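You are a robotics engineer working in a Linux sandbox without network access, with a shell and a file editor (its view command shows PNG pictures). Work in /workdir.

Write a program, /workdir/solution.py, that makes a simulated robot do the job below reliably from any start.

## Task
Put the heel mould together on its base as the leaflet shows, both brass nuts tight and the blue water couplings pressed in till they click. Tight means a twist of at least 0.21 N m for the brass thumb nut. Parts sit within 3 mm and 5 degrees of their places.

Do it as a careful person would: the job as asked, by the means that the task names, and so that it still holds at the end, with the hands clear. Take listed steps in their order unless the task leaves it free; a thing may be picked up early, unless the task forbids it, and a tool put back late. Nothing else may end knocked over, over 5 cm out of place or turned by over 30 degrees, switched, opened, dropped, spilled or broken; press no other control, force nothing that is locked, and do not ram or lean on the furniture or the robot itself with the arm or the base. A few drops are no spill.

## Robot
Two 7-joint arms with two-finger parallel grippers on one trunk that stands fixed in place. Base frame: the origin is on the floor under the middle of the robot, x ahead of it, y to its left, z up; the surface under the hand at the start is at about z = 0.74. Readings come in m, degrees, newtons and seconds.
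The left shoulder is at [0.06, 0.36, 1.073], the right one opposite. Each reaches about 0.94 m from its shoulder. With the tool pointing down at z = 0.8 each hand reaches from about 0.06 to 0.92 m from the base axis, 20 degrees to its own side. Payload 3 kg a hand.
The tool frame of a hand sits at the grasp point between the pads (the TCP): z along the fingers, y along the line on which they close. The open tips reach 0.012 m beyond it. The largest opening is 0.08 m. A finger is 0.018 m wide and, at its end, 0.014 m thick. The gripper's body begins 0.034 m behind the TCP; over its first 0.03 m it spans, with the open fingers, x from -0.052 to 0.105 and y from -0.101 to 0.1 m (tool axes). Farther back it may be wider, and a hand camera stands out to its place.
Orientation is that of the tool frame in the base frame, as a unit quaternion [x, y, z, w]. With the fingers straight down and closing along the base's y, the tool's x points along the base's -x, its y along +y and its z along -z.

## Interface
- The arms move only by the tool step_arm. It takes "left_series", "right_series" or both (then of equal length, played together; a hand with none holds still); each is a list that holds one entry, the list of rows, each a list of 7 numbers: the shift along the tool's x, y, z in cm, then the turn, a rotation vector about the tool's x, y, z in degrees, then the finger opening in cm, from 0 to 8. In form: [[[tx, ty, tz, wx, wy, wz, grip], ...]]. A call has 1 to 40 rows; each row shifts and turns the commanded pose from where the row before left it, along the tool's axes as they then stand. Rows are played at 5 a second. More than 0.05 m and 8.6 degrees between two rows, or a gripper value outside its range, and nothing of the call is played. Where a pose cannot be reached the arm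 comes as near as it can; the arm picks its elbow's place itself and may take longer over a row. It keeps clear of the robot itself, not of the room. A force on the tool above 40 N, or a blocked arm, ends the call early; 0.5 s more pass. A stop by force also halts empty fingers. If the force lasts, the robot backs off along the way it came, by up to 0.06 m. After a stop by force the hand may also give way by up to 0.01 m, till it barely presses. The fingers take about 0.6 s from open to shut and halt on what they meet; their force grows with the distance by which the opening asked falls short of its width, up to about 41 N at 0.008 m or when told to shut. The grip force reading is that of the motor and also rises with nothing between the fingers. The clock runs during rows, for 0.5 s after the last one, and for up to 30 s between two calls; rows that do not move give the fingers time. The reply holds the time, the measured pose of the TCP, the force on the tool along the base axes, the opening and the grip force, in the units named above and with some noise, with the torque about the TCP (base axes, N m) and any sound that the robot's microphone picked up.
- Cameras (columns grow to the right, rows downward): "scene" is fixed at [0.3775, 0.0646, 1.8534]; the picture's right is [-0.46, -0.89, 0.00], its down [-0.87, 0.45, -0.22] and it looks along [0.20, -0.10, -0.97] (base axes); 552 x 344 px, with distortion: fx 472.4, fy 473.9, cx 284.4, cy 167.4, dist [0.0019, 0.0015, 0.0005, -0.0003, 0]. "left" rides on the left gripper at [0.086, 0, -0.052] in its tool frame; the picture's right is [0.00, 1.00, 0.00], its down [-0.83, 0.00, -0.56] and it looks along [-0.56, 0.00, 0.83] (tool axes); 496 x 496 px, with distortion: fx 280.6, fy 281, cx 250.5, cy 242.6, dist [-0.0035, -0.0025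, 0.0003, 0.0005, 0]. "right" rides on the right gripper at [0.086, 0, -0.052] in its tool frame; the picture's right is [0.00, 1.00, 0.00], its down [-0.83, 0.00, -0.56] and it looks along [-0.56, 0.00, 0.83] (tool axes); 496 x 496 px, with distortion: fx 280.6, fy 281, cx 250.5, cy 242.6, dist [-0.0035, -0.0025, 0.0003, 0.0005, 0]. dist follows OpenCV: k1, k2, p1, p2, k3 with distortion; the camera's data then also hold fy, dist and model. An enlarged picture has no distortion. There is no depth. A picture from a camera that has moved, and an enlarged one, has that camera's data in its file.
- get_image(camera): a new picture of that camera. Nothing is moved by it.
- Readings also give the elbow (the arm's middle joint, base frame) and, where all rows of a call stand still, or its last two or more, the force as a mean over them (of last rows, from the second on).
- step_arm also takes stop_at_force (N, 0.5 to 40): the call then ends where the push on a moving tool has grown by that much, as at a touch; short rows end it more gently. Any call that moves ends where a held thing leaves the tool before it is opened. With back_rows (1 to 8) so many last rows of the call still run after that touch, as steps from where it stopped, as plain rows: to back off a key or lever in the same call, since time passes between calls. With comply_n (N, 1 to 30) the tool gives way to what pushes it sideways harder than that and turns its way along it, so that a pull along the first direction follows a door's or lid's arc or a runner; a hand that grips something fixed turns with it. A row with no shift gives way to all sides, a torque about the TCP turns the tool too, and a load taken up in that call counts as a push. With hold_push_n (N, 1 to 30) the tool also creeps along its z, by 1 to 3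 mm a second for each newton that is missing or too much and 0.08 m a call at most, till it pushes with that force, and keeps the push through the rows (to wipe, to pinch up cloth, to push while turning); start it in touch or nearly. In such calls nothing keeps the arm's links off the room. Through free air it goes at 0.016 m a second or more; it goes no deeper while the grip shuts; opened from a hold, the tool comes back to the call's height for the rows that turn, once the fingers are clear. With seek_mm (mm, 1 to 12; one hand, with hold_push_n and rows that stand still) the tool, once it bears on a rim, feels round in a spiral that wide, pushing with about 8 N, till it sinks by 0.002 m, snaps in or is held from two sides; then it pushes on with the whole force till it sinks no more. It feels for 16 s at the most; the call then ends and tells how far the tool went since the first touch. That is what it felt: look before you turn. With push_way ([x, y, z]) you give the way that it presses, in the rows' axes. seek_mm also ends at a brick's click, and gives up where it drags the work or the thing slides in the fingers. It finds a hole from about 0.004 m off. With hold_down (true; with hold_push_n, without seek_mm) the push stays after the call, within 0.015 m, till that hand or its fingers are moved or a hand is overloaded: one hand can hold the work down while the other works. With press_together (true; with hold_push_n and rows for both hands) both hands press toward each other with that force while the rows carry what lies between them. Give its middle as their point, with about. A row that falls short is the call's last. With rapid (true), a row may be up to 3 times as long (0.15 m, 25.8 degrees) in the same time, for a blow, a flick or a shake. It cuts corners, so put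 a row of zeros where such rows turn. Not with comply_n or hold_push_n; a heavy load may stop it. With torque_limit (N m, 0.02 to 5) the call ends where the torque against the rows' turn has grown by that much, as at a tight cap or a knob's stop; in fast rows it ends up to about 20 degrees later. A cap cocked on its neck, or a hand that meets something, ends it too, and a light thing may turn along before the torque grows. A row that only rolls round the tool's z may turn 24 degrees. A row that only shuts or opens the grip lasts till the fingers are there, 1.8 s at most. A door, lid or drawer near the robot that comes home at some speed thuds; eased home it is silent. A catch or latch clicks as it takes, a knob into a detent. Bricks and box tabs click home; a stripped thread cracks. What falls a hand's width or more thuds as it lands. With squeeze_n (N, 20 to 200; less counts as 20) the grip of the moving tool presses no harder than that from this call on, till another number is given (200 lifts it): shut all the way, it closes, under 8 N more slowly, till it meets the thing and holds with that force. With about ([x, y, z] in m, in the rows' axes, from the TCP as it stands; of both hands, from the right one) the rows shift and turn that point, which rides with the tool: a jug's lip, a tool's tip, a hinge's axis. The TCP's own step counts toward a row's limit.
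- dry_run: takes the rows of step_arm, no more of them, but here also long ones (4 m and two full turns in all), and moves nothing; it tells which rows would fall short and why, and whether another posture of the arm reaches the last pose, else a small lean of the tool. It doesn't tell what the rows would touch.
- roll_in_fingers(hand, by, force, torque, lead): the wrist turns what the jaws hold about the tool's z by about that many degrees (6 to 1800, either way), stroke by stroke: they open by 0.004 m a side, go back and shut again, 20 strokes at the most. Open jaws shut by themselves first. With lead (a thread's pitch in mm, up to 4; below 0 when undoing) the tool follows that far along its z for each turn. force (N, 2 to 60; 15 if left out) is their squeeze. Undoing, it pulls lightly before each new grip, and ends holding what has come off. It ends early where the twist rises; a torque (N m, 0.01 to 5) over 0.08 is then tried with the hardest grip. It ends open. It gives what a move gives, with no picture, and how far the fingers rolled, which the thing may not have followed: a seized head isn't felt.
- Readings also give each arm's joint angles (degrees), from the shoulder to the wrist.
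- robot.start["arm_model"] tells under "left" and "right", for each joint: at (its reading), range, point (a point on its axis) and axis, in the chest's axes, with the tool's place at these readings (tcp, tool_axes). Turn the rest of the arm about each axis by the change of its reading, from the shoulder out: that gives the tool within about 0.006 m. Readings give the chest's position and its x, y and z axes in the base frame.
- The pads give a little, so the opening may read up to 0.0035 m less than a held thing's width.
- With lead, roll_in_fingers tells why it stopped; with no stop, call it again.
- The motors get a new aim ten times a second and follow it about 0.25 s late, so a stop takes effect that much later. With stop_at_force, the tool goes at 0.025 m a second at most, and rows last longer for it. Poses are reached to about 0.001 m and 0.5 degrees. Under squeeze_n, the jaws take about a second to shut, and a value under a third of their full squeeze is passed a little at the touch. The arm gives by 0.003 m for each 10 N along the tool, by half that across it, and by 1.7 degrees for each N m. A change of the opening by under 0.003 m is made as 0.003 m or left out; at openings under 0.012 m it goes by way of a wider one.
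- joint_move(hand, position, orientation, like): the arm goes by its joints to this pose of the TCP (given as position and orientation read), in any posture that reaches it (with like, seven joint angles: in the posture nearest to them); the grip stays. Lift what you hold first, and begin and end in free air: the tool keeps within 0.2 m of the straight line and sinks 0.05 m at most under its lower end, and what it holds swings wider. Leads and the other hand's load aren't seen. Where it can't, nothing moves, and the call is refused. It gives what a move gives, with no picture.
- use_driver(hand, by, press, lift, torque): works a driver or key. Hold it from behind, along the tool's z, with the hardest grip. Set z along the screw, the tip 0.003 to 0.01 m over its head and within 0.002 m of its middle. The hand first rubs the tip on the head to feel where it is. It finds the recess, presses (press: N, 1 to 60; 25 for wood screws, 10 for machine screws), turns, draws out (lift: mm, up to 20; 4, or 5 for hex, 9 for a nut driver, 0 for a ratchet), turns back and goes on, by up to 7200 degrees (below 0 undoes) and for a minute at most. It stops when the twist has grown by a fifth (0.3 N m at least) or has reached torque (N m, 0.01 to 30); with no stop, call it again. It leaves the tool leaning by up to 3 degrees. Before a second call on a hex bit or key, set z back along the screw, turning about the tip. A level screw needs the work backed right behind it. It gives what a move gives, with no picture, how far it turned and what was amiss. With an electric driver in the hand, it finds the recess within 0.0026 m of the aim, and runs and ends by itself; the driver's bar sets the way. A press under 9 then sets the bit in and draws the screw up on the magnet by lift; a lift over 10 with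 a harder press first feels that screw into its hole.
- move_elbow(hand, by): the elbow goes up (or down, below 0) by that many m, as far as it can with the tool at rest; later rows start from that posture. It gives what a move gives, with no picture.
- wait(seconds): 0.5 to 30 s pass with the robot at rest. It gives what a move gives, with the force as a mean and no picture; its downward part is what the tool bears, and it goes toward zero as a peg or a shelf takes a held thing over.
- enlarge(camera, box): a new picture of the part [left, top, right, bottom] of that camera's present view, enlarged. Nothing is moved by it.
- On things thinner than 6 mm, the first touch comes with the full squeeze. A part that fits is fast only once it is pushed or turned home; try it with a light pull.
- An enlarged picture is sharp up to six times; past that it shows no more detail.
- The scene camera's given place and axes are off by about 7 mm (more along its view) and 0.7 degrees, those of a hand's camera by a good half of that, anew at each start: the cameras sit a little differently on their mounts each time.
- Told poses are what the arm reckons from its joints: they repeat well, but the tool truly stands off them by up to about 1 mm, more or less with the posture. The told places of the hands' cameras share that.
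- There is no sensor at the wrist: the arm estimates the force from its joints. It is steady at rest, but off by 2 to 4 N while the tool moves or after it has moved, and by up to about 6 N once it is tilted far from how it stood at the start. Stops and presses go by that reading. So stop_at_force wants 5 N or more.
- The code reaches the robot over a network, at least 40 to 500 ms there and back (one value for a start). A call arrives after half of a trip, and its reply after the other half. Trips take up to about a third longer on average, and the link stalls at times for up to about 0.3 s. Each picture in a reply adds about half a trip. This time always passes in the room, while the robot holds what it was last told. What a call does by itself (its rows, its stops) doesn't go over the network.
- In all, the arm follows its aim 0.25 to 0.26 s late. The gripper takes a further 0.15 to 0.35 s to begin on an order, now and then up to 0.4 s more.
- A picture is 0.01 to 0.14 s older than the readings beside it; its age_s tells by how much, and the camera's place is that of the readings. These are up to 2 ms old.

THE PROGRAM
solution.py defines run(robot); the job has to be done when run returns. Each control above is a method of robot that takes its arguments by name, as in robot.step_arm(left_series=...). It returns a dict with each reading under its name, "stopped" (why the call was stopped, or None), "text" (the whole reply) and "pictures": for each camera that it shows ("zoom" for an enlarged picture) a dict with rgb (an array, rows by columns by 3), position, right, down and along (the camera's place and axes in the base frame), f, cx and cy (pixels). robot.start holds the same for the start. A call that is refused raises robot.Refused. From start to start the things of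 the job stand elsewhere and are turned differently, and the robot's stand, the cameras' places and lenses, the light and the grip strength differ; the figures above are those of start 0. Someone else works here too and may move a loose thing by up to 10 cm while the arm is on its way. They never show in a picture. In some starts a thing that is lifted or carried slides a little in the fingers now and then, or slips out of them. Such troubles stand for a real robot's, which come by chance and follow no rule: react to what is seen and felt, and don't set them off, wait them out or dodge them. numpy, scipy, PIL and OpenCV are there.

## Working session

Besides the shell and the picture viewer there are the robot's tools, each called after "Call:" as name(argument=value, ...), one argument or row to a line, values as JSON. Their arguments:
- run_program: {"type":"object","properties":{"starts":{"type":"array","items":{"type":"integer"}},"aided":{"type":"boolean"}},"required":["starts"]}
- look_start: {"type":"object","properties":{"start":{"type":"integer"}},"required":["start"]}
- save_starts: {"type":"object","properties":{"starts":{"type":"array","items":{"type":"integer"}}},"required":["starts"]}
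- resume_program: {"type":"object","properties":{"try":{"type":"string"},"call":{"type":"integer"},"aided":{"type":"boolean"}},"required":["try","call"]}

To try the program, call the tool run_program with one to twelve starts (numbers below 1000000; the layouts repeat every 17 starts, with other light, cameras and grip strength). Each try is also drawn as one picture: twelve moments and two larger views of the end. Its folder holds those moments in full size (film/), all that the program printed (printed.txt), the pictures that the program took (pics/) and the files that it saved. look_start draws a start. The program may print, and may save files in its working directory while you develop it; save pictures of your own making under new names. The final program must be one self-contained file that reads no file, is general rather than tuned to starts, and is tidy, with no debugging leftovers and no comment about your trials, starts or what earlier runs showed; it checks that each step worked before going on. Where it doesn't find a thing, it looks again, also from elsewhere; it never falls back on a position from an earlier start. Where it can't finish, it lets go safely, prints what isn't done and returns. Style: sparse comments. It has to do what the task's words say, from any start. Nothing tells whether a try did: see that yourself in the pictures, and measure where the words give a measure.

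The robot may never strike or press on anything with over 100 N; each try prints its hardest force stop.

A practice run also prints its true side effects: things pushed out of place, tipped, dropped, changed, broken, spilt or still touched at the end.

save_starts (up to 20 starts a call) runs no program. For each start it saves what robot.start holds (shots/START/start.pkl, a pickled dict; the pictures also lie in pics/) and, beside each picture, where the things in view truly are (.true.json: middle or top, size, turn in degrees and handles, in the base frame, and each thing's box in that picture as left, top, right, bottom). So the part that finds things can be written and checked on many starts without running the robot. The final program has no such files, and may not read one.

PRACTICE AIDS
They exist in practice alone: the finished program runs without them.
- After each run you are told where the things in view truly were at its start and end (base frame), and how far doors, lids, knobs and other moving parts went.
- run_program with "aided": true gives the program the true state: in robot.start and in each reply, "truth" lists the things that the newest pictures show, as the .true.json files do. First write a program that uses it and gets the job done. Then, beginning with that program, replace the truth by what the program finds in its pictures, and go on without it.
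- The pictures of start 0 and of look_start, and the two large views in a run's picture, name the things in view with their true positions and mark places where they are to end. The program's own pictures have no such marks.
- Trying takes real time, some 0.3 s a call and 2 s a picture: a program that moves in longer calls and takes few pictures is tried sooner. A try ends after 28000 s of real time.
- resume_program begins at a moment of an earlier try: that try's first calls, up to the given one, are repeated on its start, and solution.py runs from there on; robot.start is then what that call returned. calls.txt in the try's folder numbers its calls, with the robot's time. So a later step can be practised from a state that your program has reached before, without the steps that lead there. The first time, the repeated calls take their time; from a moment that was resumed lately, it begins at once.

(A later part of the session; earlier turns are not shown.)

```bash
cd /workdir && cat src/a_geom.py src/a_note.py src/b_parts.py src/c_arm.py
```

```text
"""Assembles the two-cavity heel mould. Parts are found by fitting edge models to the hand cameras' pictures."""
import collections
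import contextlib
import functools
import itertools

import cv2
import numpy as np
from scipy.optimize import least_squares
from scipy.spatial import ConvexHull
from scipy.spatial.transform import Rotation

MM = 1e-3
X, Y, Z = np.eye(3)
MAT, GREY, DARK, BRASS, COPPER, BLUE, WOOD = range(7)


def unit(v):
    v = np.asarray(v, float)
    return v / np.maximum(np.linalg.norm(v, axis=-1, keepdims=True), 1e-12)


def turn(axis, degrees):
    return Rotation.from_rotvec(unit(axis) * np.radians(degrees)).as_matrix()


def rotvec(R):
    return Rotation.from_matrix(R).as_rotvec()


def angle(a, b):
    return float(np.degrees(np.arccos(np.clip(unit(a) @ unit(b), -1, 1))))


def heading(v):
    return float(np.degrees(np.arctan2(v[1], v[0])))


def level(degrees):
    return np.array([np.cos(np.radians(degrees)), np.sin(np.radians(degrees)), 0.0])


def wrap(degrees):
    return (degrees + 180) % 360 - 180


def grid(*ticks):
    return np.stack(np.meshgrid(*ticks, indexing='ij'), -1).reshape(-1, len(ticks)).astype(float)


def corners(lo, hi):
    return grid(*zip(lo, hi))


def circle(r, z, at, n):
    t = np.arange(n) * 2 * np.pi / n
    return np.c_[at[0] + r * np.cos(t), at[1] + r * np.sin(t), 0 * t + z]


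def ramp(x, zero, one):
    return np.clip((x - zero) / (one - zero), 0, 1)


def swing(a, b):
    """The shortest rotation that takes direction a to b."""
    axis = np.cross(a, b)
    if np.linalg.norm(axis) < 1e-9:
        axis = np.cross(a, X if abs(unit(a)[0]) < 0.9 else Y)
    return turn(axis, angle(a, b))


class Pose:
    def __init__(self, R=None, p=(0, 0, 0)):
        self.R = np.eye(3) if R is None else np.asarray(R, float)
        self.p = np.array(p, float)

    def __matmul__(self, other):
        return Pose(self.R @ other.R, self.R @ other.p + self.p)

    def __call__(self, points):
        return np.asarray(points, float) @ self.R.T + self.p

    def inv(self):
        return Pose(self.R.T, -self.R.T @ self.p)

    def local(self, points):
        return (np.asarray(points, float) - self.p) @ self.R

    def shifted(self, d):
        return Pose(self.R, self.p + d)

    def turned(self, R, pivot):
        return Pose(R @ self.R, pivot + R @ (self.p - pivot))

    def twisted(self, twist, pivot):
        return self.turned(Rotation.from_rotvec(twist[3:]).as_matrix(), pivot).shifted(twist[:3])


class Shape:
    """Solids, surface points and visible edges of a thing; given in mm, kept in m."""

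    def __init__(self, name='', pitch=2.5):
        self.name, self.pitch = name, pitch
        self.boxes, self.lathes, self.bores, self.tubes, self.pieces = [], [], [], [], []
        self.points, self.tangents, self.skin, self.normals = np.zeros((4, 0, 3))
        self.stuff = np.zeros(0, int)

    def spread(self, length, least=2):
        n = max(least, int(round(length / self.pitch)))
        return (np.arange(n) + 0.5) / n

    def edge(self, points, tangents):
        self.points = np.vstack([self.points, points * MM])
        self.tangents = np.vstack([self.tangents, np.broadcast_to(tangents, points.shape)])
        return self

    def line(self, a, b):
        d = np.subtract(b, a)
        return self.edge(a + np.outer(self.spread(np.linalg.norm(d)), d), unit(d))

    def ring(self, r, z, at=(0, 0), arc=(0, 360)):
        t = np.radians(arc[0] + self.spread(r * np.radians(arc[1] - arc[0]), 10) * (arc[1] - arc[0]))
        return self.edge(np.c_[at[0] + r * np.cos(t), at[1] + r * np.sin(t), 0 * t + z], np.c_[-np.sin(t), np.cos(t), 0 * t])

    def frame(self, x, y, z):
        for s in (-1, 1):
            self.line((-x, s * y, z), (x, s * y, z)).line((s * x, -y, z), (s * x, y, z))
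        return self

    def posts(self, x, y, z0, z1):
        for s, t in itertools.product((-1, 1), repeat=2):
            self.line((s * x, t * y, z0), (s * x, t * y, z1))
        return self

    def coat(self, points, normals, stuff):
        self.skin = np.vstack([self.skin, points * MM])
        self.normals = np.vstack([self.normals, np.broadcast_to(normals, points.shape)])
        self.stuff = np.r_[self.stuff, np.full(len(points), stuff)]
        return self

    def box(self, a, b, stuff=GREY):
        lo, hi = np.minimum(a, b), np.maximum(a, b)
        self.boxes.append((lo * MM, hi * MM))
        self.pieces.append(corners(lo, hi) * MM)
        for axis, (end, sign) in itertools.product(range(3), ((lo, -1), (hi, 1))):
            ticks = [[end[i]] if i == axis else lo[i] + self.spread(hi[i] - lo[i]) * (hi[i] - lo[i]) for i in range(3)]
            self.coat(grid(*ticks), sign * np.eye(3)[axis], stuff)
        return self

    def lathe(self, profile, stuff, at=(0, 0), rings=(), tubes=()):
        """A turned body from (radius, height) pairs; rings and tubes index its visible rims and flanks."""
        r, z = np.array(profile, float).T
        self.lathes.append((np.array(at) * MM, r * MM, z * MM))
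        self.pieces.append(np.vstack([circle(a * 1.01, b, at, 16) for a, b in profile]) * MM)
        closed = np.vstack([(0, z[0]), profile, (0, z[-1])])
        for a, b in zip(closed, closed[1:]):
            out, up = unit((b[1] - a[1], a[0] - b[0]))
            for radius, height in a + np.outer(self.spread(np.linalg.norm(b - a), 1), b - a):
                n = 4 * len(self.spread(radius * np.pi / 2))
                self.coat(circle(radius, height, at, n), circle(out, up, (0, 0), n), stuff)
        for i in rings:
            self.ring(r[i], z[i], at)
        self.tubes += [(np.array(at) * MM, r[i] * MM, (z[i] + self.spread(z[i + 1] - z[i]) * (z[i + 1] - z[i])) * MM)
                       for i in tubes]
        return self

    def bore(self, profile, at=(0, 0)):
        r, z = np.array(profile, float).T
        self.bores.append((np.array(at) * MM, r * MM, z * MM))
        return self

    def done(self, rests=(0,), period=0):
        """rests: the tilts in which it can lie; period: the turn about z that leaves it unchanged, 0 if any does."""
        outer = self.inside(self.skin - 0.2 * MM * self.normals) & ~self.inside(self.skin + 0.2 * MM * self.normals)
        order = np.random.default_rng(0).permutation(np.flatnonzero(outer))
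        self.skin, self.normals, self.stuff = self.skin[order], self.normals[order], self.stuff[order]
        self.hull = np.vstack(self.pieces)
        self.middle = (self.hull.min(0) + self.hull.max(0)) / 2
        self.radius = np.linalg.norm(self.hull - self.middle, axis=1).max()
        self.rests = [turn(Y, rest) if np.isscalar(rest) else rest for rest in rests]
        self.period, self.play = period, (10 if period else 5) * MM
        bulk = self.middle + grid(*[np.linspace(-0.48, 0.48, 20)] * 3) * np.ptp(self.hull, axis=0)
        self.centre = bulk[self.inside(bulk)].mean(0) * (period == 360, 0, 1)
        return self

    def inside(self, p, skin=0.0):
        def within(at, r, z, s):
            near = (p[..., 2] > z[0] + s) & (p[..., 2] < z[-1] - s) & (np.abs(p[..., 1] - at[1]) < r.max() - s)
            q = p[near]
            near[near] = np.hypot(q[:, 0] - at[0], q[:, 1] - at[1]) < np.interp(q[:, 2], z, r) - s
            return near
        hit = np.zeros(p.shape[:-1], bool)
        for lo, hi in self.boxes:
            hit |= ((p > lo + skin) & (p < hi - skin)).all(-1)
        for body in self.lathes:
            hit |= within(*body, skin)
        for body in self.bores:
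            hit &= ~within(*body, -skin)
        return hit

    def outline(self, eye):
        """Edge points and their tangents, with the flanks of round bodies as seen from the eye."""
        points, tangents = [self.points], [self.tangents]
        for at, r, z in self.tubes:
            d = eye[:2] - at
            if np.linalg.norm(d) > 2 * r:
                for a in np.arctan2(d[1], d[0]) + np.array([-1, 1]) * np.arccos(r / np.linalg.norm(d)):
                    points.append(np.c_[0 * z + at[0] + r * np.cos(a), 0 * z + at[1] + r * np.sin(a), z])
                    tangents.append(np.outer(0 * z + 1, Z))
        return np.vstack(points), np.vstack(tangents)

    def resting(self, R, spot, floor):
        """The pose with this attitude, the middle over the spot and the lowest point on the floor."""
        middle = R @ self.middle
        return Pose(R, (spot[0] - middle[0], spot[1] - middle[1], floor - (self.hull @ R[2]).min()))

    def copies(self, pose):
        """The poses in which it looks the same."""
        return [pose @ Pose(turn(Z, degrees)) for degrees in range(0, 360, self.period or 15)]

    def nearest(self, pose, like):
        """Of those, the one closest to another."""
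        if not self.period:
            return Pose(swing(like.R[:, 2], pose.R[:, 2]) @ like.R, pose.p)
        return max(self.copies(pose), key=lambda copy: np.trace(copy.R.T @ like.R))

    def apart(self, a, b):
        """How far two poses differ, in mm and degrees."""
        a = self.nearest(a, b)
        return np.linalg.norm(a(self.middle) - b(self.middle)) / MM, np.degrees(np.linalg.norm(rotvec(a.R @ b.R.T)))


import pickle, time
def note(*words):
    print(*[np.round(w, 2) if isinstance(w, (float, np.floating)) else w for w in words])
CALLS=[0]; SHOTS=[0]; T0=time.time()
def desc(T):
    yaw=heading(T.R[:,1])-90; return f'yaw {wrap(yaw):.0f} lean {np.degrees(np.arcsin(T.R[2,0])):.0f} z {(T.p[2]-TABLE)*1e3:.1f}'
def shot(view,things,name):
    im=cv2.resize((255*(view.rgb/255.)**0.75).astype(np.uint8),None,fx=2,fy=2)
    for sh,T in things:
        for s in sights(sh,T,[view],Relief.BARE):
            P=T(s.points); t=s.tangents@T.R.T*sh.pitch*MM*.3
            for a,b in zip(view.pixel(P-t),view.pixel(P+t)):
                cv2.line(im,tuple((((a+.5)*2-.5)*16).astype(int).tolist()),tuple((((b+.5)*2-.5)*16).astype(int).tolist()),(255,0,0),1,cv2.LINE_AA,4)
    SHOTS[0]+=1; cv2.imwrite(f's{SHOTS[0]:03d}_{name}.jpg',im[::-1,::-1,::-1]); print(f'  s{SHOTS[0]:03d}',end='')
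def checkpoint(job):
    SLOTS=[s for step in STEPS for s in step]; W=job.bench; st=job.arms[0].state
    name=f"ck_{st['clock']:.1f}.pkl"
    pickle.dump(dict(things=[(t.shape.name,t.pose.R,t.pose.p,SLOTS.index(t.slot) if t.slot else None,{k:v for k,v in t.__dict__.items() if k not in ('shape','pose','slot')}) for t in W.things],
        clutter=(W.clutter[::2,::2]/MM).round().astype(np.uint8),top=np.packbits(W.top),leads=W.leads,
        arms=[(a.mount.R,a.mount.p,a.lens.R,a.lens.p,a.grip,a.aim.R,a.aim.p) for a in job.arms],
        state={k:v for k,v in st.items() if k!='pictures'},pictures={k:{q:(w if q!='rgb' else w.shape) for q,w in v.items()} for k,v in st['pictures'].items()}),open(name,'wb'))
    print('CK',name,'real',round(time.time()-T0))
def restore(robot,path):
    c=pickle.load(open('/workdir/runs/'+path,'rb')); SLOTS=[s for step in STEPS for s in step]
    SH={s.name:s for s in (BASE,PLATE,CAVITY,PIN,LOCK,SEAT,PILLAR,NUT,SPRUE,COUPLING,RACK,LEAFLET)}
    class R: pass
    r=R(); r.start=dict(c['state'],pictures={k:dict(v,rgb=np.zeros(v['rgb'],np.uint8)) for k,v in c['pictures'].items()}); job=Job(r); W=job.bench
    for a,(mR,mp,lR,lp,g,aR,ap) in zip(job.arms,c['arms']): a.robot,a.mount,a.lens,a.grip,a.aim=robot,Pose(mR,mp),Pose(lR,lp),g,Pose(aR,ap)
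    for n,Rm,p,s,more in c['things']:
        t=W.add(SH[n],Pose(Rm,p)); t.slot=SLOTS[s] if s is not None else None; t.__dict__.update(more)
    W.base=W.things[0]; W.leads=c['leads']; W.top=np.unpackbits(c['top'])[:W.top.size].reshape(W.top.shape)
    W.clutter=cv2.resize(c['clutter'].astype(np.float32)*MM,Relief.SIZE[::-1],interpolation=cv2.INTER_NEAREST)
    return job


TABLE = 0.74
HOLE_Y, PORT_Y, BUSH_Y, STUD_Y = 32.4, 64, 96, 128
PLATE_Z = 83.6
SIDES = (turn(Y, 90), turn(Y, -90), turn(X, 90), turn(X, -90))


def make_base():
    s = Shape('base', 4).box((-45, -150, 0), (45, 150, 20), DARK).frame(45, 150, 20).box((-28, -3, 20), (28, 3, 32.4), DARK)
    for k in (-1, 1):
        s.box((k * 27.4, -82, 20), (k * 35.4, 82, 32.4), DARK).box((-28, k * 76, 20), (28, k * 82, 32.4), DARK)
        for x, z in ((27.4, 20), (28.9, 32.4), (33.9, 32.4)):
            s.line((k * x, -72, z), (k * x, 72, z))
        s.ring(8.25, 20, (0, k * HOLE_Y)).bore([(8.25, 6), (8.25, 20.5)], (0, k * HOLE_Y))
        s.lathe([(12, 20), (12, 32.5)], BRASS, (0, k * BUSH_Y), (1,), (0,)).ring(8.05, 32.5, (0, k * BUSH_Y))
        s.bore([(7.2, 6), (7.2, 31.2), (8.2, 32.8)], (0, k * BUSH_Y))
        s.lathe([(9, 20), (9, PLATE_Z)], GREY, (0, k * STUD_Y), (1,), (0,))
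        s.lathe([(4, PLATE_Z), (4, 110), (3, 111.6)], GREY, (0, k * STUD_Y), (2,), (0,))
        s.ring(4.9, 21.2, (-33, k * 138)).ring(4.9, 21.2, (33, k * 138))
    return s.done(period=180)


def make_plate():
    s = Shape('cover plate', 4).box((-26, -143, 0), (26, 143, 12)).frame(26, 143, 12).frame(26, 143, 0)
    for k in (-1, 1):
        for y, r in ((HOLE_Y, 5.75), (BUSH_Y, 7.3), (STUD_Y, 4.7)):
            s.ring(r, 12, (0, k * y)).bore([(r, -1), (r, 13)], (0, k * y))
        s.lathe([(8.8, 12), (8.8, 16)], BLUE, (0, k * PORT_Y), (0, 1)).ring(4.8, 16, (0, k * PORT_Y))
        s.bore([(4.05, -1), (4.05, 15), (4.9, 16.3)], (0, k * PORT_Y))
    return s.done(period=180)


def make_cavity():
    """The open face is toward +x."""
    s = Shape('cavity block').box((-14.5, -27, 0), (14.5, 27, 52)).posts(14.5, 27, 0, 52)
    s.bore([(8.5, -1), (8.5, 10), (5, 11), (6, 20), (21.5, 46), (21.5, 53)], (14.5, 0))
    for z, r, depth in ((0, 8.5, 10), (52, 21.5, 46)):
        s.line((-14.5, -27, z), (-14.5, 27, z)).ring(r, z, (14.5, 0), (90, 270))
        for k in (-1, 1):
            s.line((-14.5, k * 27, z), (14.5, k * 27, z)).line((14.5, k * 27, z), (14.5, k * r, z))
            s.line((14.5, k * r, z), (14.5, k * r, depth))
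    return s.done((0, 180, *SIDES), 360)


def make_leaflet():
    """The foot edge lies along y; the sheet leans back toward +x."""
    s, up = Shape('leaflet', 8), turn(Y, -58) @ X
    s.line((0, -210, 2), (0, 210, 2)).coat(np.array([up * t + Y * y for t, y in grid((4, 12), range(-205, 206, 10))]), Z, GREY)
    for k in (-1, 1):
        s.line(k * 210 * Y, k * 210 * Y + 150 * up)
    for t in range(0, 310, 3):
        s.boxes.append((np.array([t * up[0], -211, 0]) * MM, np.array([(t + 3) * up[0] + 1, 211, (t + 3) * up[2]]) * MM))
    s.pieces = [corners(*box) for box in s.boxes] + [corners((0.16, -0.211, 0), (0.2, 0.211, 0.26))]
    s.hull, s.middle, s.radius, s.boxes = np.vstack(s.pieces), np.zeros(3), 0.25, []
    return s


BASE, PLATE, CAVITY, LEAFLET = make_base(), make_plate(), make_cavity(), make_leaflet()
RACK = Shape('rack', 4).box((-22, -82, 0), (22, 82, 26), WOOD).frame(22, 82, 26).frame(22, 82, 0).done(period=180)
PIN = (Shape('core pin', 2).lathe([(7, 0), (7.9, 1.5), (7.9, 23.6), (7, 24.6)], DARK, rings=(1, 2, 3), tubes=(1,))
       .lathe([(1.8, 24.6), (1.8, 35), (1, 36)], GREY, tubes=(0,)).done((0, 90)))
LOCK = (Shape('locking block').box((-7, -27, 4), (7, 27, 41.5), BRASS).frame(7, 27, 4).frame(7, 27, 41.5).posts(7, 27, 4, 41.5)
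        .box((-5, -25, 0), (5, 25, 4), BRASS).frame(5, 25, 0).box((-6.5, -26.5, 41.5), (6.5, 26.5, 42), BRASS).frame(6.5, 26.5, 42)
        .done((0, 180, SIDES[0], SIDES[2]), 180))
SEAT = (Shape('seat core').lathe([(19, 0), (21, 2), (21, 5.4)], DARK, rings=(0,))
        .lathe([(24, 5.4), (24, 15.5), (23.1, 16.5)], DARK, rings=(0, 1, 2), tubes=(0,))
        .ring(7.5, 16.5).ring(6.5, 0).bore([(6.5, -1), (6.5, 15.5), (7.7, 16.8)]).done((0, 180, 90)))
PILLAR = Shape('guide pillar').lathe([(5, 0), (7, 3), (7, 93), (5, 96)], GREY, rings=(0, 3), tubes=(1,)).done((0, 90))
NUT = (Shape('thumb nut', 2).lathe([(8.8, 0), (8.8, 7.8)], BRASS, rings=(0,), tubes=(0,))
       .lathe([(15.2, 7.8), (15.2, 17.8), (14, 19)], BRASS, rings=(0, 1, 2), tubes=(0,))
       .ring(5.1, 19).ring(5.1, 0).bore([(5.1, -1), (5.1, 20)]).done((0, 180, 90, 50.5)))
SPRUE = (Shape('sprue bush', 2).lathe([(4, 0), (5.15, 2), (5.15, 20.2)], COPPER, rings=(0,), tubes=(1,))
         .lathe([(11, 20.2), (11, 32.2), (10, 33.4)], COPPER, rings=(0, 1, 2), tubes=(0,))
         .ring(2.9, 33.4).bore([(2.9, 25), (2.9, 34)]).done((0, 180, 90, 72)))
COUPLING = (Shape('water coupling', 2).lathe([(2.9, 0), (3.85, 1.4), (3.85, 11)], BRASS, rings=(0, 2), tubes=(1,))
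            .lathe([(8.5, 11), (8.5, 27.1), (6.8, 29)], BLUE, rings=(0, 1, 2), tubes=(0,))
            .lathe([(4.4, 29), (4.4, 33.5), (3.4, 35)], BRASS, rings=(0, 2), tubes=(0,)).done((90, 0, 180)))


def hand_pieces(opening):
    """Convex pieces of the gripper in its own frame: four of the fingers, then body, sensor box, camera and wrist."""
    w, pieces = opening / MM / 2, []
    for k in (-1, 1):
        knuckle = corners((-9.3, k * (w + 6), -6), (9.3, k * (w + 14.5), -5))
        pieces.append(np.vstack([knuckle, corners((-8.8, k * w, -5.5), (8.8, k * (w + 13), 12))]))
        pieces.append(np.vstack([knuckle, corners((-10.5, k * (w + 11), -35), (10.5, k * (w + 26.5), -24))]))
    pieces += [corners((-22, -104, -100), (22, 104, -32.5)), corners((-54, -19.5, -85), (-20, 19.5, -42.5)),
               corners((-13, -13, -27), (13, 13, -1)) @ turn(Y, -34.2).T + (86, 0, -52),
               np.vstack([corners((80, -7, -77), (84, 7, -64)), corners((20, -7, -102), (24, 7, -89))]),
               corners((-35, -112, -140), (35, 112, -100)),
               np.vstack([circle(52, z, (0, 0), 12) for z in (-102, -260)])]
    return [piece * MM for piece in pieces]


class Slot:
    """A part's place on its host. entry: the height over it from which the part is guided;
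    aside: how far outward it comes down; shorts: the heights over it at which it may be let go;
    tight: the height below which it has to be pressed or screwed."""

    def __init__(self, shape, host, y, z, entry, yaw=0, aside=0, shorts=(0,), tight=0):
        self.shape, self.host, self.entry, self.shorts, self.tight = shape, host, entry * MM, shorts, tight * MM
        self.local, self.aside = Pose(turn(Z, np.sign(y) * yaw), (0, y * MM, z * MM)), np.sign(y) * aside * MM * Y
        self.name = shape.name if y == 0 else f'{shape.name} at {y:+.0f} mm'


def pair(shape, host, y, *sizes, **more):
    return [Slot(shape, host, k * y, *sizes, **more) for k in (1, -1)]


STEPS = [pair(PIN, BASE, HOLE_Y, 6, 14, shorts=(0, 3, 6)),
         pair(CAVITY, BASE, HOLE_Y - 14.5, 20, 22, 90), pair(CAVITY, BASE, HOLE_Y + 14.5, 20, 52, -90, 2),
         pair(LOCK, BASE, 68.8, 20, 52, 90, 2), pair(SEAT, BASE, HOLE_Y, 66.6, 5.4),
         pair(PILLAR, BASE, BUSH_Y, 6, 26.5), [Slot(PLATE, BASE, 0, PLATE_Z, 28)], pair(NUT, PLATE, STUD_Y, 12, 16, tight=11.5),
         pair(SPRUE, PLATE, HOLE_Y, -8.2, 20.2, shorts=(0, 4, 8), tight=16.5), pair(COUPLING, PLATE, PORT_Y, 5, 11, shorts=(0, 4), tight=8)]


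DOWN = np.diag([-1.0, 1.0, -1.0])
OPEN = 0.08


class Trouble(Exception):
    """A step did not go as planned."""


def attitude(yaw, lean=0.0):
    """Fingers down, the camera toward the robot at yaw 0; a lean over 0 lifts the camera's side."""
    return turn(Z, yaw) @ turn(Y, lean) @ DOWN


class Arm:
    def __init__(self, robot, state, side):
        self.robot, self.state, self.side = robot, state, side
        model = state['arm_model'][side]
        self.shoulder = np.add(state['chest position'], model['point'][0])
        sense = -np.sign(np.dot(model['axis'][6], model['tool_axes'][2]))
        self.rolls = np.sort(sense * np.array(model['range'][6]))
        self.grip, self.aim, self.snaps = OPEN, self.pose, 0
        picture = state['pictures'][side]
        camera = np.transpose([picture['right'], picture['down'], picture['along']])
        self.lens = self.pose.inv() @ Pose(Rotation.from_matrix(camera).as_matrix(), picture['position'])
        self.mount = Pose()

    def read(self, name):
        return np.array(self.state[f'{self.side}_{name}'], float)

    @property
    def pose(self):
        return Pose(Rotation.from_quat(self.read('orientation')).as_matrix(), self.read('position'))

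    def call(self, control, **arguments):
        try:
            reply = getattr(self.robot, control)(**arguments)
        except self.robot.Refused as refusal:
            raise Trouble(f'the robot refused: {refusal}')
        self.state.update({k: v for k, v in reply.items() if k != 'pictures'})
        self.snaps += any(sound in reply['text'] for sound in ('snap', 'click'))
        return reply

    def act(self, control, **arguments):
        """A control that moves the hand by itself."""
        reply = self.call(control, hand=self.side, **arguments)
        self.aim = self.pose
        return reply

    def split(self, pose):
        """The tool's tilt and its yaw, counted the way round that the last joint allows."""
        tilt = swing(-Z, pose.R[:, 2])
        middle = heading(pose.p - self.shoulder) + self.rolls.mean()
        return rotvec(tilt), middle + wrap(heading(-tilt.T @ pose.R[:, 0]) - middle)

    def posture(self, R, p):
        """For many tool poses: how awkward each is (inf if out of reach), and points in the wrist and forearm."""
        z = R[..., 2]
        wrist = flange = p - 0.207 * z - self.shoulder
        for _ in range(5):
            span = np.linalg.norm(wrist, axis=1, keepdims=True)
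            out = wrist / span
            up = unit(Z - out * out[:, 2:])
            drop = np.arccos(np.clip((0.3928 ** 2 + span ** 2 - 0.3266 ** 2) / (2 * 0.3928 * span), -1, 1)) + np.radians(12.1)
            forearm = out * np.cos(drop) - up * np.sin(drop)
            back = unit(z * (forearm * z).sum(1, keepdims=True) - forearm)
            wrist = flange + 0.088 * back
        span = np.linalg.norm(wrist, axis=1)
        bend = np.degrees(np.arccos(np.clip((forearm * z).sum(1), -1, 1)))
        roll = np.degrees(np.arctan2((R[..., 1] * back).sum(1), (R[..., 0] * back).sum(1)))
        roll = np.abs(wrap(roll - self.rolls.mean())) - np.ptp(self.rolls) / 2
        near = np.linalg.norm((p - self.shoulder)[:, :2], axis=1)
        cost = 1.5 * ramp(span, 0.68, 0.716) + ramp(bend, 30, 12) + ramp(roll, -35, -8) + ramp(near, 0.42, 0.3) + \
            2 * ramp(-p[:, 1] * np.sign(self.shoulder[1]), 0, 0.3)
        cost[(span > 0.716) | (bend < 12) | (bend > 150) | (roll > -8) | (near < 0.3)] = np.inf
        bulge = unit(np.cross(z, forearm)) * np.sign(self.shoulder[1])
        return cost, self.shoulder + np.stack([wrist - a * forearm + b * bulge for a in (0, 0.08, 0.16) for b in (0, 0.075)], 1)

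    def between(self, a, b, step=0.04, bend=8.0):
        (tilt_a, yaw_a), (tilt_b, yaw_b) = self.split(a), self.split(b)
        tilting, yawing = np.degrees(np.linalg.norm(tilt_b - tilt_a)), abs(yaw_b - yaw_a)
        turning = np.sqrt(tilting ** 2 + yawing ** 2 + tilting * yawing * max(map(np.linalg.norm, (tilt_a, tilt_b))))
        n = int(np.ceil(max(np.linalg.norm(b.p - a.p) / step, turning / bend, 1)))
        return [Pose(Rotation.from_rotvec(tilt_a + t * (tilt_b - tilt_a)).as_matrix() @ attitude(yaw_a + t * (yaw_b - yaw_a)),
                     a.p + t * (b.p - a.p)) for t in np.arange(1, n + 1) / n]

    def rows(self, stops, step=0.04, bend=8.0):
        rows, at = [], self.aim
        for stop in stops:
            for pose in self.between(at, stop, step, bend):
                move, at = at.inv() @ pose, pose
                rows.append([*(move.p * 100), *np.degrees(rotvec(move.R)), self.grip * 100])
        return np.array(rows).tolist()

    def play(self, rows, end, **options):
        """Rows start from the commanded pose, which is not told: it is reckoned, and drawn toward the readings."""
        for i in range(0, len(rows), 40):
            reply = self.call('step_arm', **{self.side + '_series': [rows[i:i + 40]]}, **options)
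            if reply['stopped']:
                break
        miss = np.r_[self.pose.p - end.p, rotvec(self.pose.R @ end.R.T)]
        lost = reply['stopped'] or 'hold_push_n' in options or np.linalg.norm(miss[:3]) > 6 * MM
        self.aim = self.pose if lost else end.twisted(0.25 * miss, end.p)
        return reply

    def look(self, point, span):
        """An enlarged picture about the point, that wide there."""
        picture = self.state['pictures'][self.side]
        q = (self.pose @ self.lens @ self.mount).local(point)
        size = np.array(picture['rgb'].shape[1::-1]) - 1
        half = np.clip(span / 2 * picture['f'] / q[2], size.min() / 12 + 1, size.min() / 2)
        middle = np.clip(np.array([picture['cx'], picture['cy']]) + picture['f'] * q[:2] / q[2], half, size - half)
        return self.view(*(middle - half), *(middle + half))

    def view(self, *box):
        return View(self.robot.enlarge(camera=self.side, box=[int(v) for v in box])['pictures']['zoom'], self)

    def aiming(self, point, distance, R):
        """The tool pose in which the camera looks straight at the point."""
        return Pose(R, point - R @ self.lens(distance * Z))

    def go(self, *stops, step=0.04, **options):
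        return self.play(self.rows(stops, step), stops[-1], **options)

    def can(self, *stops):
        """Whether the robot says that it reaches all of these in turn."""
        try:
            reply = self.robot.dry_run(**{self.side + '_series': [self.rows(stops, 0.25, 40)]})
        except self.robot.Refused as refusal:
            note('  dry refused', refusal)
            return False
        if 'fall short' in reply['text']:
            note('  dry', reply['text'][:200])
        return 'fall short' not in reply['text']

    def stay(self, n=2, **options):
        return self.go(*[self.aim] * n, **options)

    def open(self, width):
        self.grip = float(np.clip(width, 0, OPEN))
        self.stay(4)

    def press(self, force, rows=10, **options):
        """Pushes straight down, however the tool leans."""
        return self.stay(rows, hold_push_n=force, push_way=(-self.aim.R[2]).tolist(), **options)

    @property
    def heard(self):
        return ' | '.join(l for l in self.state['text'].split('\n') if not l.startswith(('left_', 'right_', 'chest', 'clock', 'stopped', 'left ', 'right ')))

    @property
    def width(self):
        return float(self.read('gripper_width'))

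    @property
    def home(self):
        k = np.sign(self.shoulder[1])
        return Pose(attitude(k * 20), (0.45, k * 0.5, TABLE + 0.38))

    @property
    def is_home(self):
        return np.linalg.norm(self.pose.p - self.home.p) < 0.02

    def effort(self, pose):
        return np.linalg.norm(pose.p - self.pose.p) + abs(self.split(pose)[1] - self.split(self.pose)[1]) / 300
```

```bash
cd /workdir && cat src/d_sight.py
```

```text
class Relief:
    """A map of the heights of things, in cells of a millimetre."""
    LOW, SIZE = (0.1, -0.75), (1050, 1500)

    def __init__(self, things=(), clutter=None):
        self.map = np.zeros(self.SIZE, np.float32)
        pieces = [thing.pose(piece) for thing in things for piece in thing.shape.pieces]
        for piece in sorted(pieces, key=lambda p: p[:, 2].max()):
            cells = ((piece[:, :2] - self.LOW) / MM * 8)[:, ::-1].astype(np.int32)
            cv2.fillConvexPoly(self.map, cv2.convexHull(cells), float(piece[:, 2].max() - TABLE), shift=3)
        if clutter is not None:
            self.map = np.maximum(self.map, clutter)
        self.maps = {0: self.map}

    def cells(self, points):
        return tuple(np.clip((points[..., i] - (self.LOW[i] - MM / 2)) / MM, 0, self.SIZE[i] - 1).astype(np.int32) for i in (0, 1))

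    def grown(self, margin):
        if margin not in self.maps:
            self.maps[margin] = cv2.dilate(self.map, disc(margin) if margin < 8 else np.ones((2 * margin + 1,) * 2, np.uint8))
        return self.maps[margin]

    def gap(self, points, margin=0):
        """How high the points are over whatever lies within the margin (mm) of them."""
        return points[..., 2] - TABLE - self.grown(margin)[self.cells(points)]


Relief.BARE = Relief()


def disc(r):
    return (np.hypot(*np.mgrid[-r:r + 1, -r:r + 1]) <= r + 0.3).astype(np.uint8)


def materials(rgb):
    """For each pixel, how well its colour suits each kind of stuff."""
    r, g, b = cv2.split(np.log(cv2.GaussianBlur(rgb.astype(np.float32), (0, 0), 0.8) + 6))
    warm, cold = r - g, b - g
    hue, strength = np.degrees(np.arctan2(-cold, warm)), np.hypot(warm, cold)
    blue = ramp(cold + 0.45 * warm, 0.28, 0.4)
    mat = ramp(warm, -0.08, -0.15) * ramp(cold, 0.02, 0.08) * (1 - blue)
    grey = ramp(np.abs(warm), 0.16, 0.09) * ramp(np.abs(cold - 0.05), 0.32, 0.2)
    usual = np.median(g[mat > 0.5]) if (mat > 0.5).sum() > 2000 else np.log(90)
    dark = np.maximum(grey * ramp(g - usual, 0.35, 0.0), ramp(g - usual, -0.5, -0.8) * ramp(cold, -0.25, -0.1) * (1 - blue))
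    mat *= ramp(g - usual, -1.15, -0.85)
    brass = ramp(hue, 56, 64) * ramp(hue, 140, 120) * ramp(strength, 0.12, 0.3)
    copper = ramp(hue, 54, 46) * ramp(hue, -10, 8) * ramp(strength, 0.1, 0.22)
    wood = ramp(hue, 38, 46) * ramp(hue, 72, 64) * ramp(strength, 0.12, 0.22)
    return (np.stack([mat, grey, dark, brass, copper, blue, wood]) * 255).astype(np.uint8)


class View:
    """A picture of a hand camera, with what is needed to match models to it."""

    def __init__(self, picture, arm):
        self.arm, self.rgb = arm, picture['rgb']
        axes = np.transpose([picture['right'], picture['down'], picture['along']])
        self.told = Pose(Rotation.from_matrix(axes).as_matrix(), picture['position'])
        self.f, self.centre = picture['f'], np.array([picture['cx'], picture['cy']])
        self.size = np.array(self.rgb.shape[1::-1])
        self.log = cv2.GaussianBlur(np.log(self.rgb.astype(np.float32) + 14), (0, 0), 1.0)
        self.stuff = materials(self.rgb)
        self.hand = np.full(self.rgb.shape[:2], 9, np.float32)
        for piece in hand_pieces(float(arm.read('gripper_width')))[:5]:
            self.cover((arm.lens @ arm.mount).local(piece))
        self.slopes = {}

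    def cover(self, piece):
        """Notes that a convex piece, given in the camera's frame, hides what lies behind it."""
        front = np.maximum(piece, (-9, -9, 0.02))
        pixels = self.centre + self.f * (front[:, None, :2] + corners((-1.5, -1.5), (1.5, 1.5)) * MM) / front[:, None, 2:]
        hull = cv2.convexHull(pixels.reshape(-1, 2).astype(np.int32))
        self.hand = np.minimum(self.hand, cv2.fillConvexPoly(np.full_like(self.hand, 9), hull, float(front[:, 2].mean())))

    @property
    def camera(self):
        return self.told @ self.arm.mount

    def pixel(self, points, camera=None):
        q = (camera or self.camera).local(points)
        return self.centre + self.f * q[..., :2] / np.maximum(q[..., 2:], 0.01)

    def find(self, points):
        """The points' rows and columns, and which of them are in the picture and not behind the fingers."""
        q = self.camera.local(points).astype(np.float32)
        scale = self.f / np.maximum(q[..., 2], 0.01)
        col, row = ((q[..., i] * scale + (self.centre[i] + 0.5)).astype(np.int32) for i in (0, 1))
        seen = (col > 3) & (row > 3) & (col < self.size[0] - 4) & (row < self.size[1] - 4)
        row, col = row * seen, col * seen
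        return row, col, seen & (q[..., 2] < self.hand[row, col])

    def edges(self, slack):
        """For eight directions, how strong an edge runs that way within so many pixels."""
        if slack not in self.slopes:
            gx, gy = cv2.Sobel(self.log, cv2.CV_32F, 1, 0) / 8, cv2.Sobel(self.log, cv2.CV_32F, 0, 1) / 8
            a, b, total = (gx * gx - gy * gy).sum(2), (2 * gx * gy).sum(2), (gx * gx + gy * gy).sum(2)
            weight = ramp(np.sqrt(total), 0.02, 0.075) / np.maximum(total, 1e-9)
            maps = [ramp(-(a * np.cos(t) + b * np.sin(t)) * weight, 0.0, 0.9) * ramp(-(a * np.cos(t) + b * np.sin(t)) / np.maximum(total, 1e-9), 0.5, 0.8)
                    for t in np.arange(8) * np.pi / 4]
            self.slopes[slack] = np.stack([cv2.dilate((m * 255).astype(np.uint8), disc(slack)) for m in maps])
        return self.slopes[slack]


RAY = np.r_[0.5, 1, 1.7, 2.6, 4:30:2, 30:160:5] * MM


class Sight:
    """The edges and surface points of a thing that one view can show."""

    def __init__(self, shape, pose, view, relief=None, most=400):
        self.view, eye = view, view.camera.p

        def exposed(points):
            ray = points[:, None] + unit(pose.local(eye) - points)[:, None] * RAY[RAY < 2 * shape.radius + 0.002, None]
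            ok = ~shape.inside(ray, 0.15 * MM).any(1)
            if relief is not None:
                world = pose(points)
                ok &= (relief.gap(world[:, None] + unit(eye - world)[:, None] * RAY[4:, None]) > -MM).all(1)
                ok &= view.find(world)[2]
            return ok
        points, tangents = shape.outline(pose.local(eye))
        keep = np.flatnonzero(exposed(points))
        self.share = max(1.0, len(keep) / most)
        keep = keep[(np.arange(min(most, len(keep))) * self.share).astype(int)]
        self.points, self.tangents = points[keep], tangents[keep]
        facing = (unit(pose.local(eye) - shape.skin) * shape.normals).sum(1)
        mirror = (shape.stuff <= GREY) & (shape.normals @ pose.R[2] < 0.6)
        keep = np.flatnonzero((facing > 0.35) & ~mirror)[:most // 2]
        keep = keep[exposed(shape.skin[keep])]
        self.skin, self.stuff = shape.skin[keep], shape.stuff[keep]

    def match(self, pose, reach):
        """Searches across each edge: gives the points, the way across, how far off the edge lies and how clear it is."""
        points, along = pose(self.points), self.tangents @ pose.R.T
        rays = points - self.view.camera.p
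        across, pixel = unit(np.cross(rays, along)), np.linalg.norm(rays, axis=1).mean() / self.view.f
        reach = max(reach, 1.8 * pixel)
        steps = np.arange(-int(reach / pixel) - 2, int(reach / pixel) + 3) * pixel
        profile = 0
        for aside in (-1.5, 0, 1.5):
            at = self.view.pixel((points + along * aside * pixel)[:, None] + across[:, None] * steps[:, None]).astype(np.float32)
            profile = profile + cv2.remap(self.view.log, at[..., 0], at[..., 1], cv2.INTER_LINEAR, borderMode=cv2.BORDER_REPLICATE)
        slope = np.linalg.norm(profile[:, 2:] - profile[:, :-2], axis=2) / 6
        before, peak, after = slope[:, :-2], slope[:, 1:-1], slope[:, 2:]
        merit = np.minimum(peak, 0.1) * (peak > before) * (peak >= after) * np.exp(-(steps[2:-2] / reach) ** 2)
        best = np.arange(len(points)), merit.argmax(1)
        bend = np.minimum((before - 2 * peak + after)[best], -1e-9)
        miss = steps[2:-2][best[1]] + pixel * np.clip((before - after)[best] / bend / 2, -0.5, 0.5)
        clear = ramp(peak[best], 0.012, 0.05) * (merit[best] > 0) * self.view.find(points)[2]
        return points, across, miss, clear


def sights(shape, pose, views, relief, most=400):
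    near = [v for v in views if v.find(pose(shape.skin[:40]))[2].any() or shape.radius > 0.06]
    found = [Sight(shape, pose, view, relief, most) for view in near]
    return [s for s in found if len(s.points) >= 8]


def refine(shape, pose, views, relief, doubt, reaches=(2, 1.3, 0.8, 0.5), axes=np.eye(3)):
    """Pulls a pose onto the pictures' edges. doubt: how far off it may be, in mm along and degrees about the axes."""
    seen, pivot, moved = sights(shape, pose, views, relief), pose(shape.middle), np.zeros(6)
    frame = np.kron(np.eye(2), axes)
    prior = frame @ np.diag(1 / np.r_[np.multiply(doubt[:3], MM), np.radians(doubt[3:])] ** 2) @ frame.T
    for reach in reaches if seen else ():
        points, across, miss, clear = map(np.concatenate, zip(*(s.match(pose, reach * MM) for s in seen)))
        rows, step = np.c_[across, np.cross(points - pivot, across)], np.zeros(6)
        for _ in range(4):
            weight = clear / (1 + ((miss - rows @ step) / (max(0.15, reach / 3) * MM)) ** 2) / (0.5 * MM) ** 2
            step = np.linalg.solve(rows.T * weight @ rows + prior, rows.T * weight @ miss - prior @ moved)
        pose, pivot, moved = pose.twisted(step, pivot), pivot + step[:3], moved + step
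    return pose


class Verdict(collections.namedtuple('Verdict', 'edges colours weight')):
    @property
    def good(self):
        return self.edges > 0.42 and self.colours > 0.55


def judge(shape, pose, views, relief, slack=0.45):
    """The share of the edges and of the colours that the pictures bear out, and the weight of that evidence."""
    edges, colours, seen = [np.zeros(0)], [np.zeros(0)], sights(shape, pose, views, relief)
    for sight in seen:
        _, _, miss, clear = sight.match(pose, 2 * slack * MM)
        edges.append(clear * np.exp(-0.5 * (miss / (slack * MM)) ** 2))
        row, col, ok = sight.view.find(pose(sight.skin))
        colours.append(sight.view.stuff[sight.stuff, row, col][ok] / 255)
    edges, colours = np.concatenate(edges), np.concatenate(colours)
    edge, colour = edges.sum() / (len(edges) + 3), (colours.sum() + 1.5) / (len(colours) + 3)
    length = len(edges) * shape.pitch / max(1, len(seen))
    return Verdict(edge, colour, (edge - 0.3 + 0.6 * (colour - 0.75)) * np.sqrt(length))


def scan(shape, pose, shifts, views, relief, most=48):
    """A rough score of the pose under each of the shifts."""
    edges, colours = np.zeros((2, 2, len(shifts)))
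    centre = pose.shifted(shifts[len(shifts) // 2])
    for sight in sights(shape, centre, views, relief, most):
        view, points = sight.view, centre(sight.points)
        way = view.pixel(points + 1e-4 * sight.tangents @ pose.R.T) - view.pixel(points)
        bins = np.round(np.arctan2(way[:, 1], way[:, 0]) * 8 / np.pi).astype(int) % 8
        slack = int(np.clip(round(1.1 * MM * view.f / np.linalg.norm(centre.p - view.camera.p)), 1, 9))
        for total, points, maps, layer in ((edges, sight.points, view.edges(slack), bins),
                                           (colours, sight.skin, view.stuff, sight.stuff)):
            row, col, ok = view.find(pose(points) + shifts[:, None])
            total += (maps[layer, row, col] * ok).sum(1) / 255, ok.sum(1)
    return edges[0] / (edges[1] + most / 4) + 0.6 * (colours[0] + 1) / (colours[1] + 2)
```

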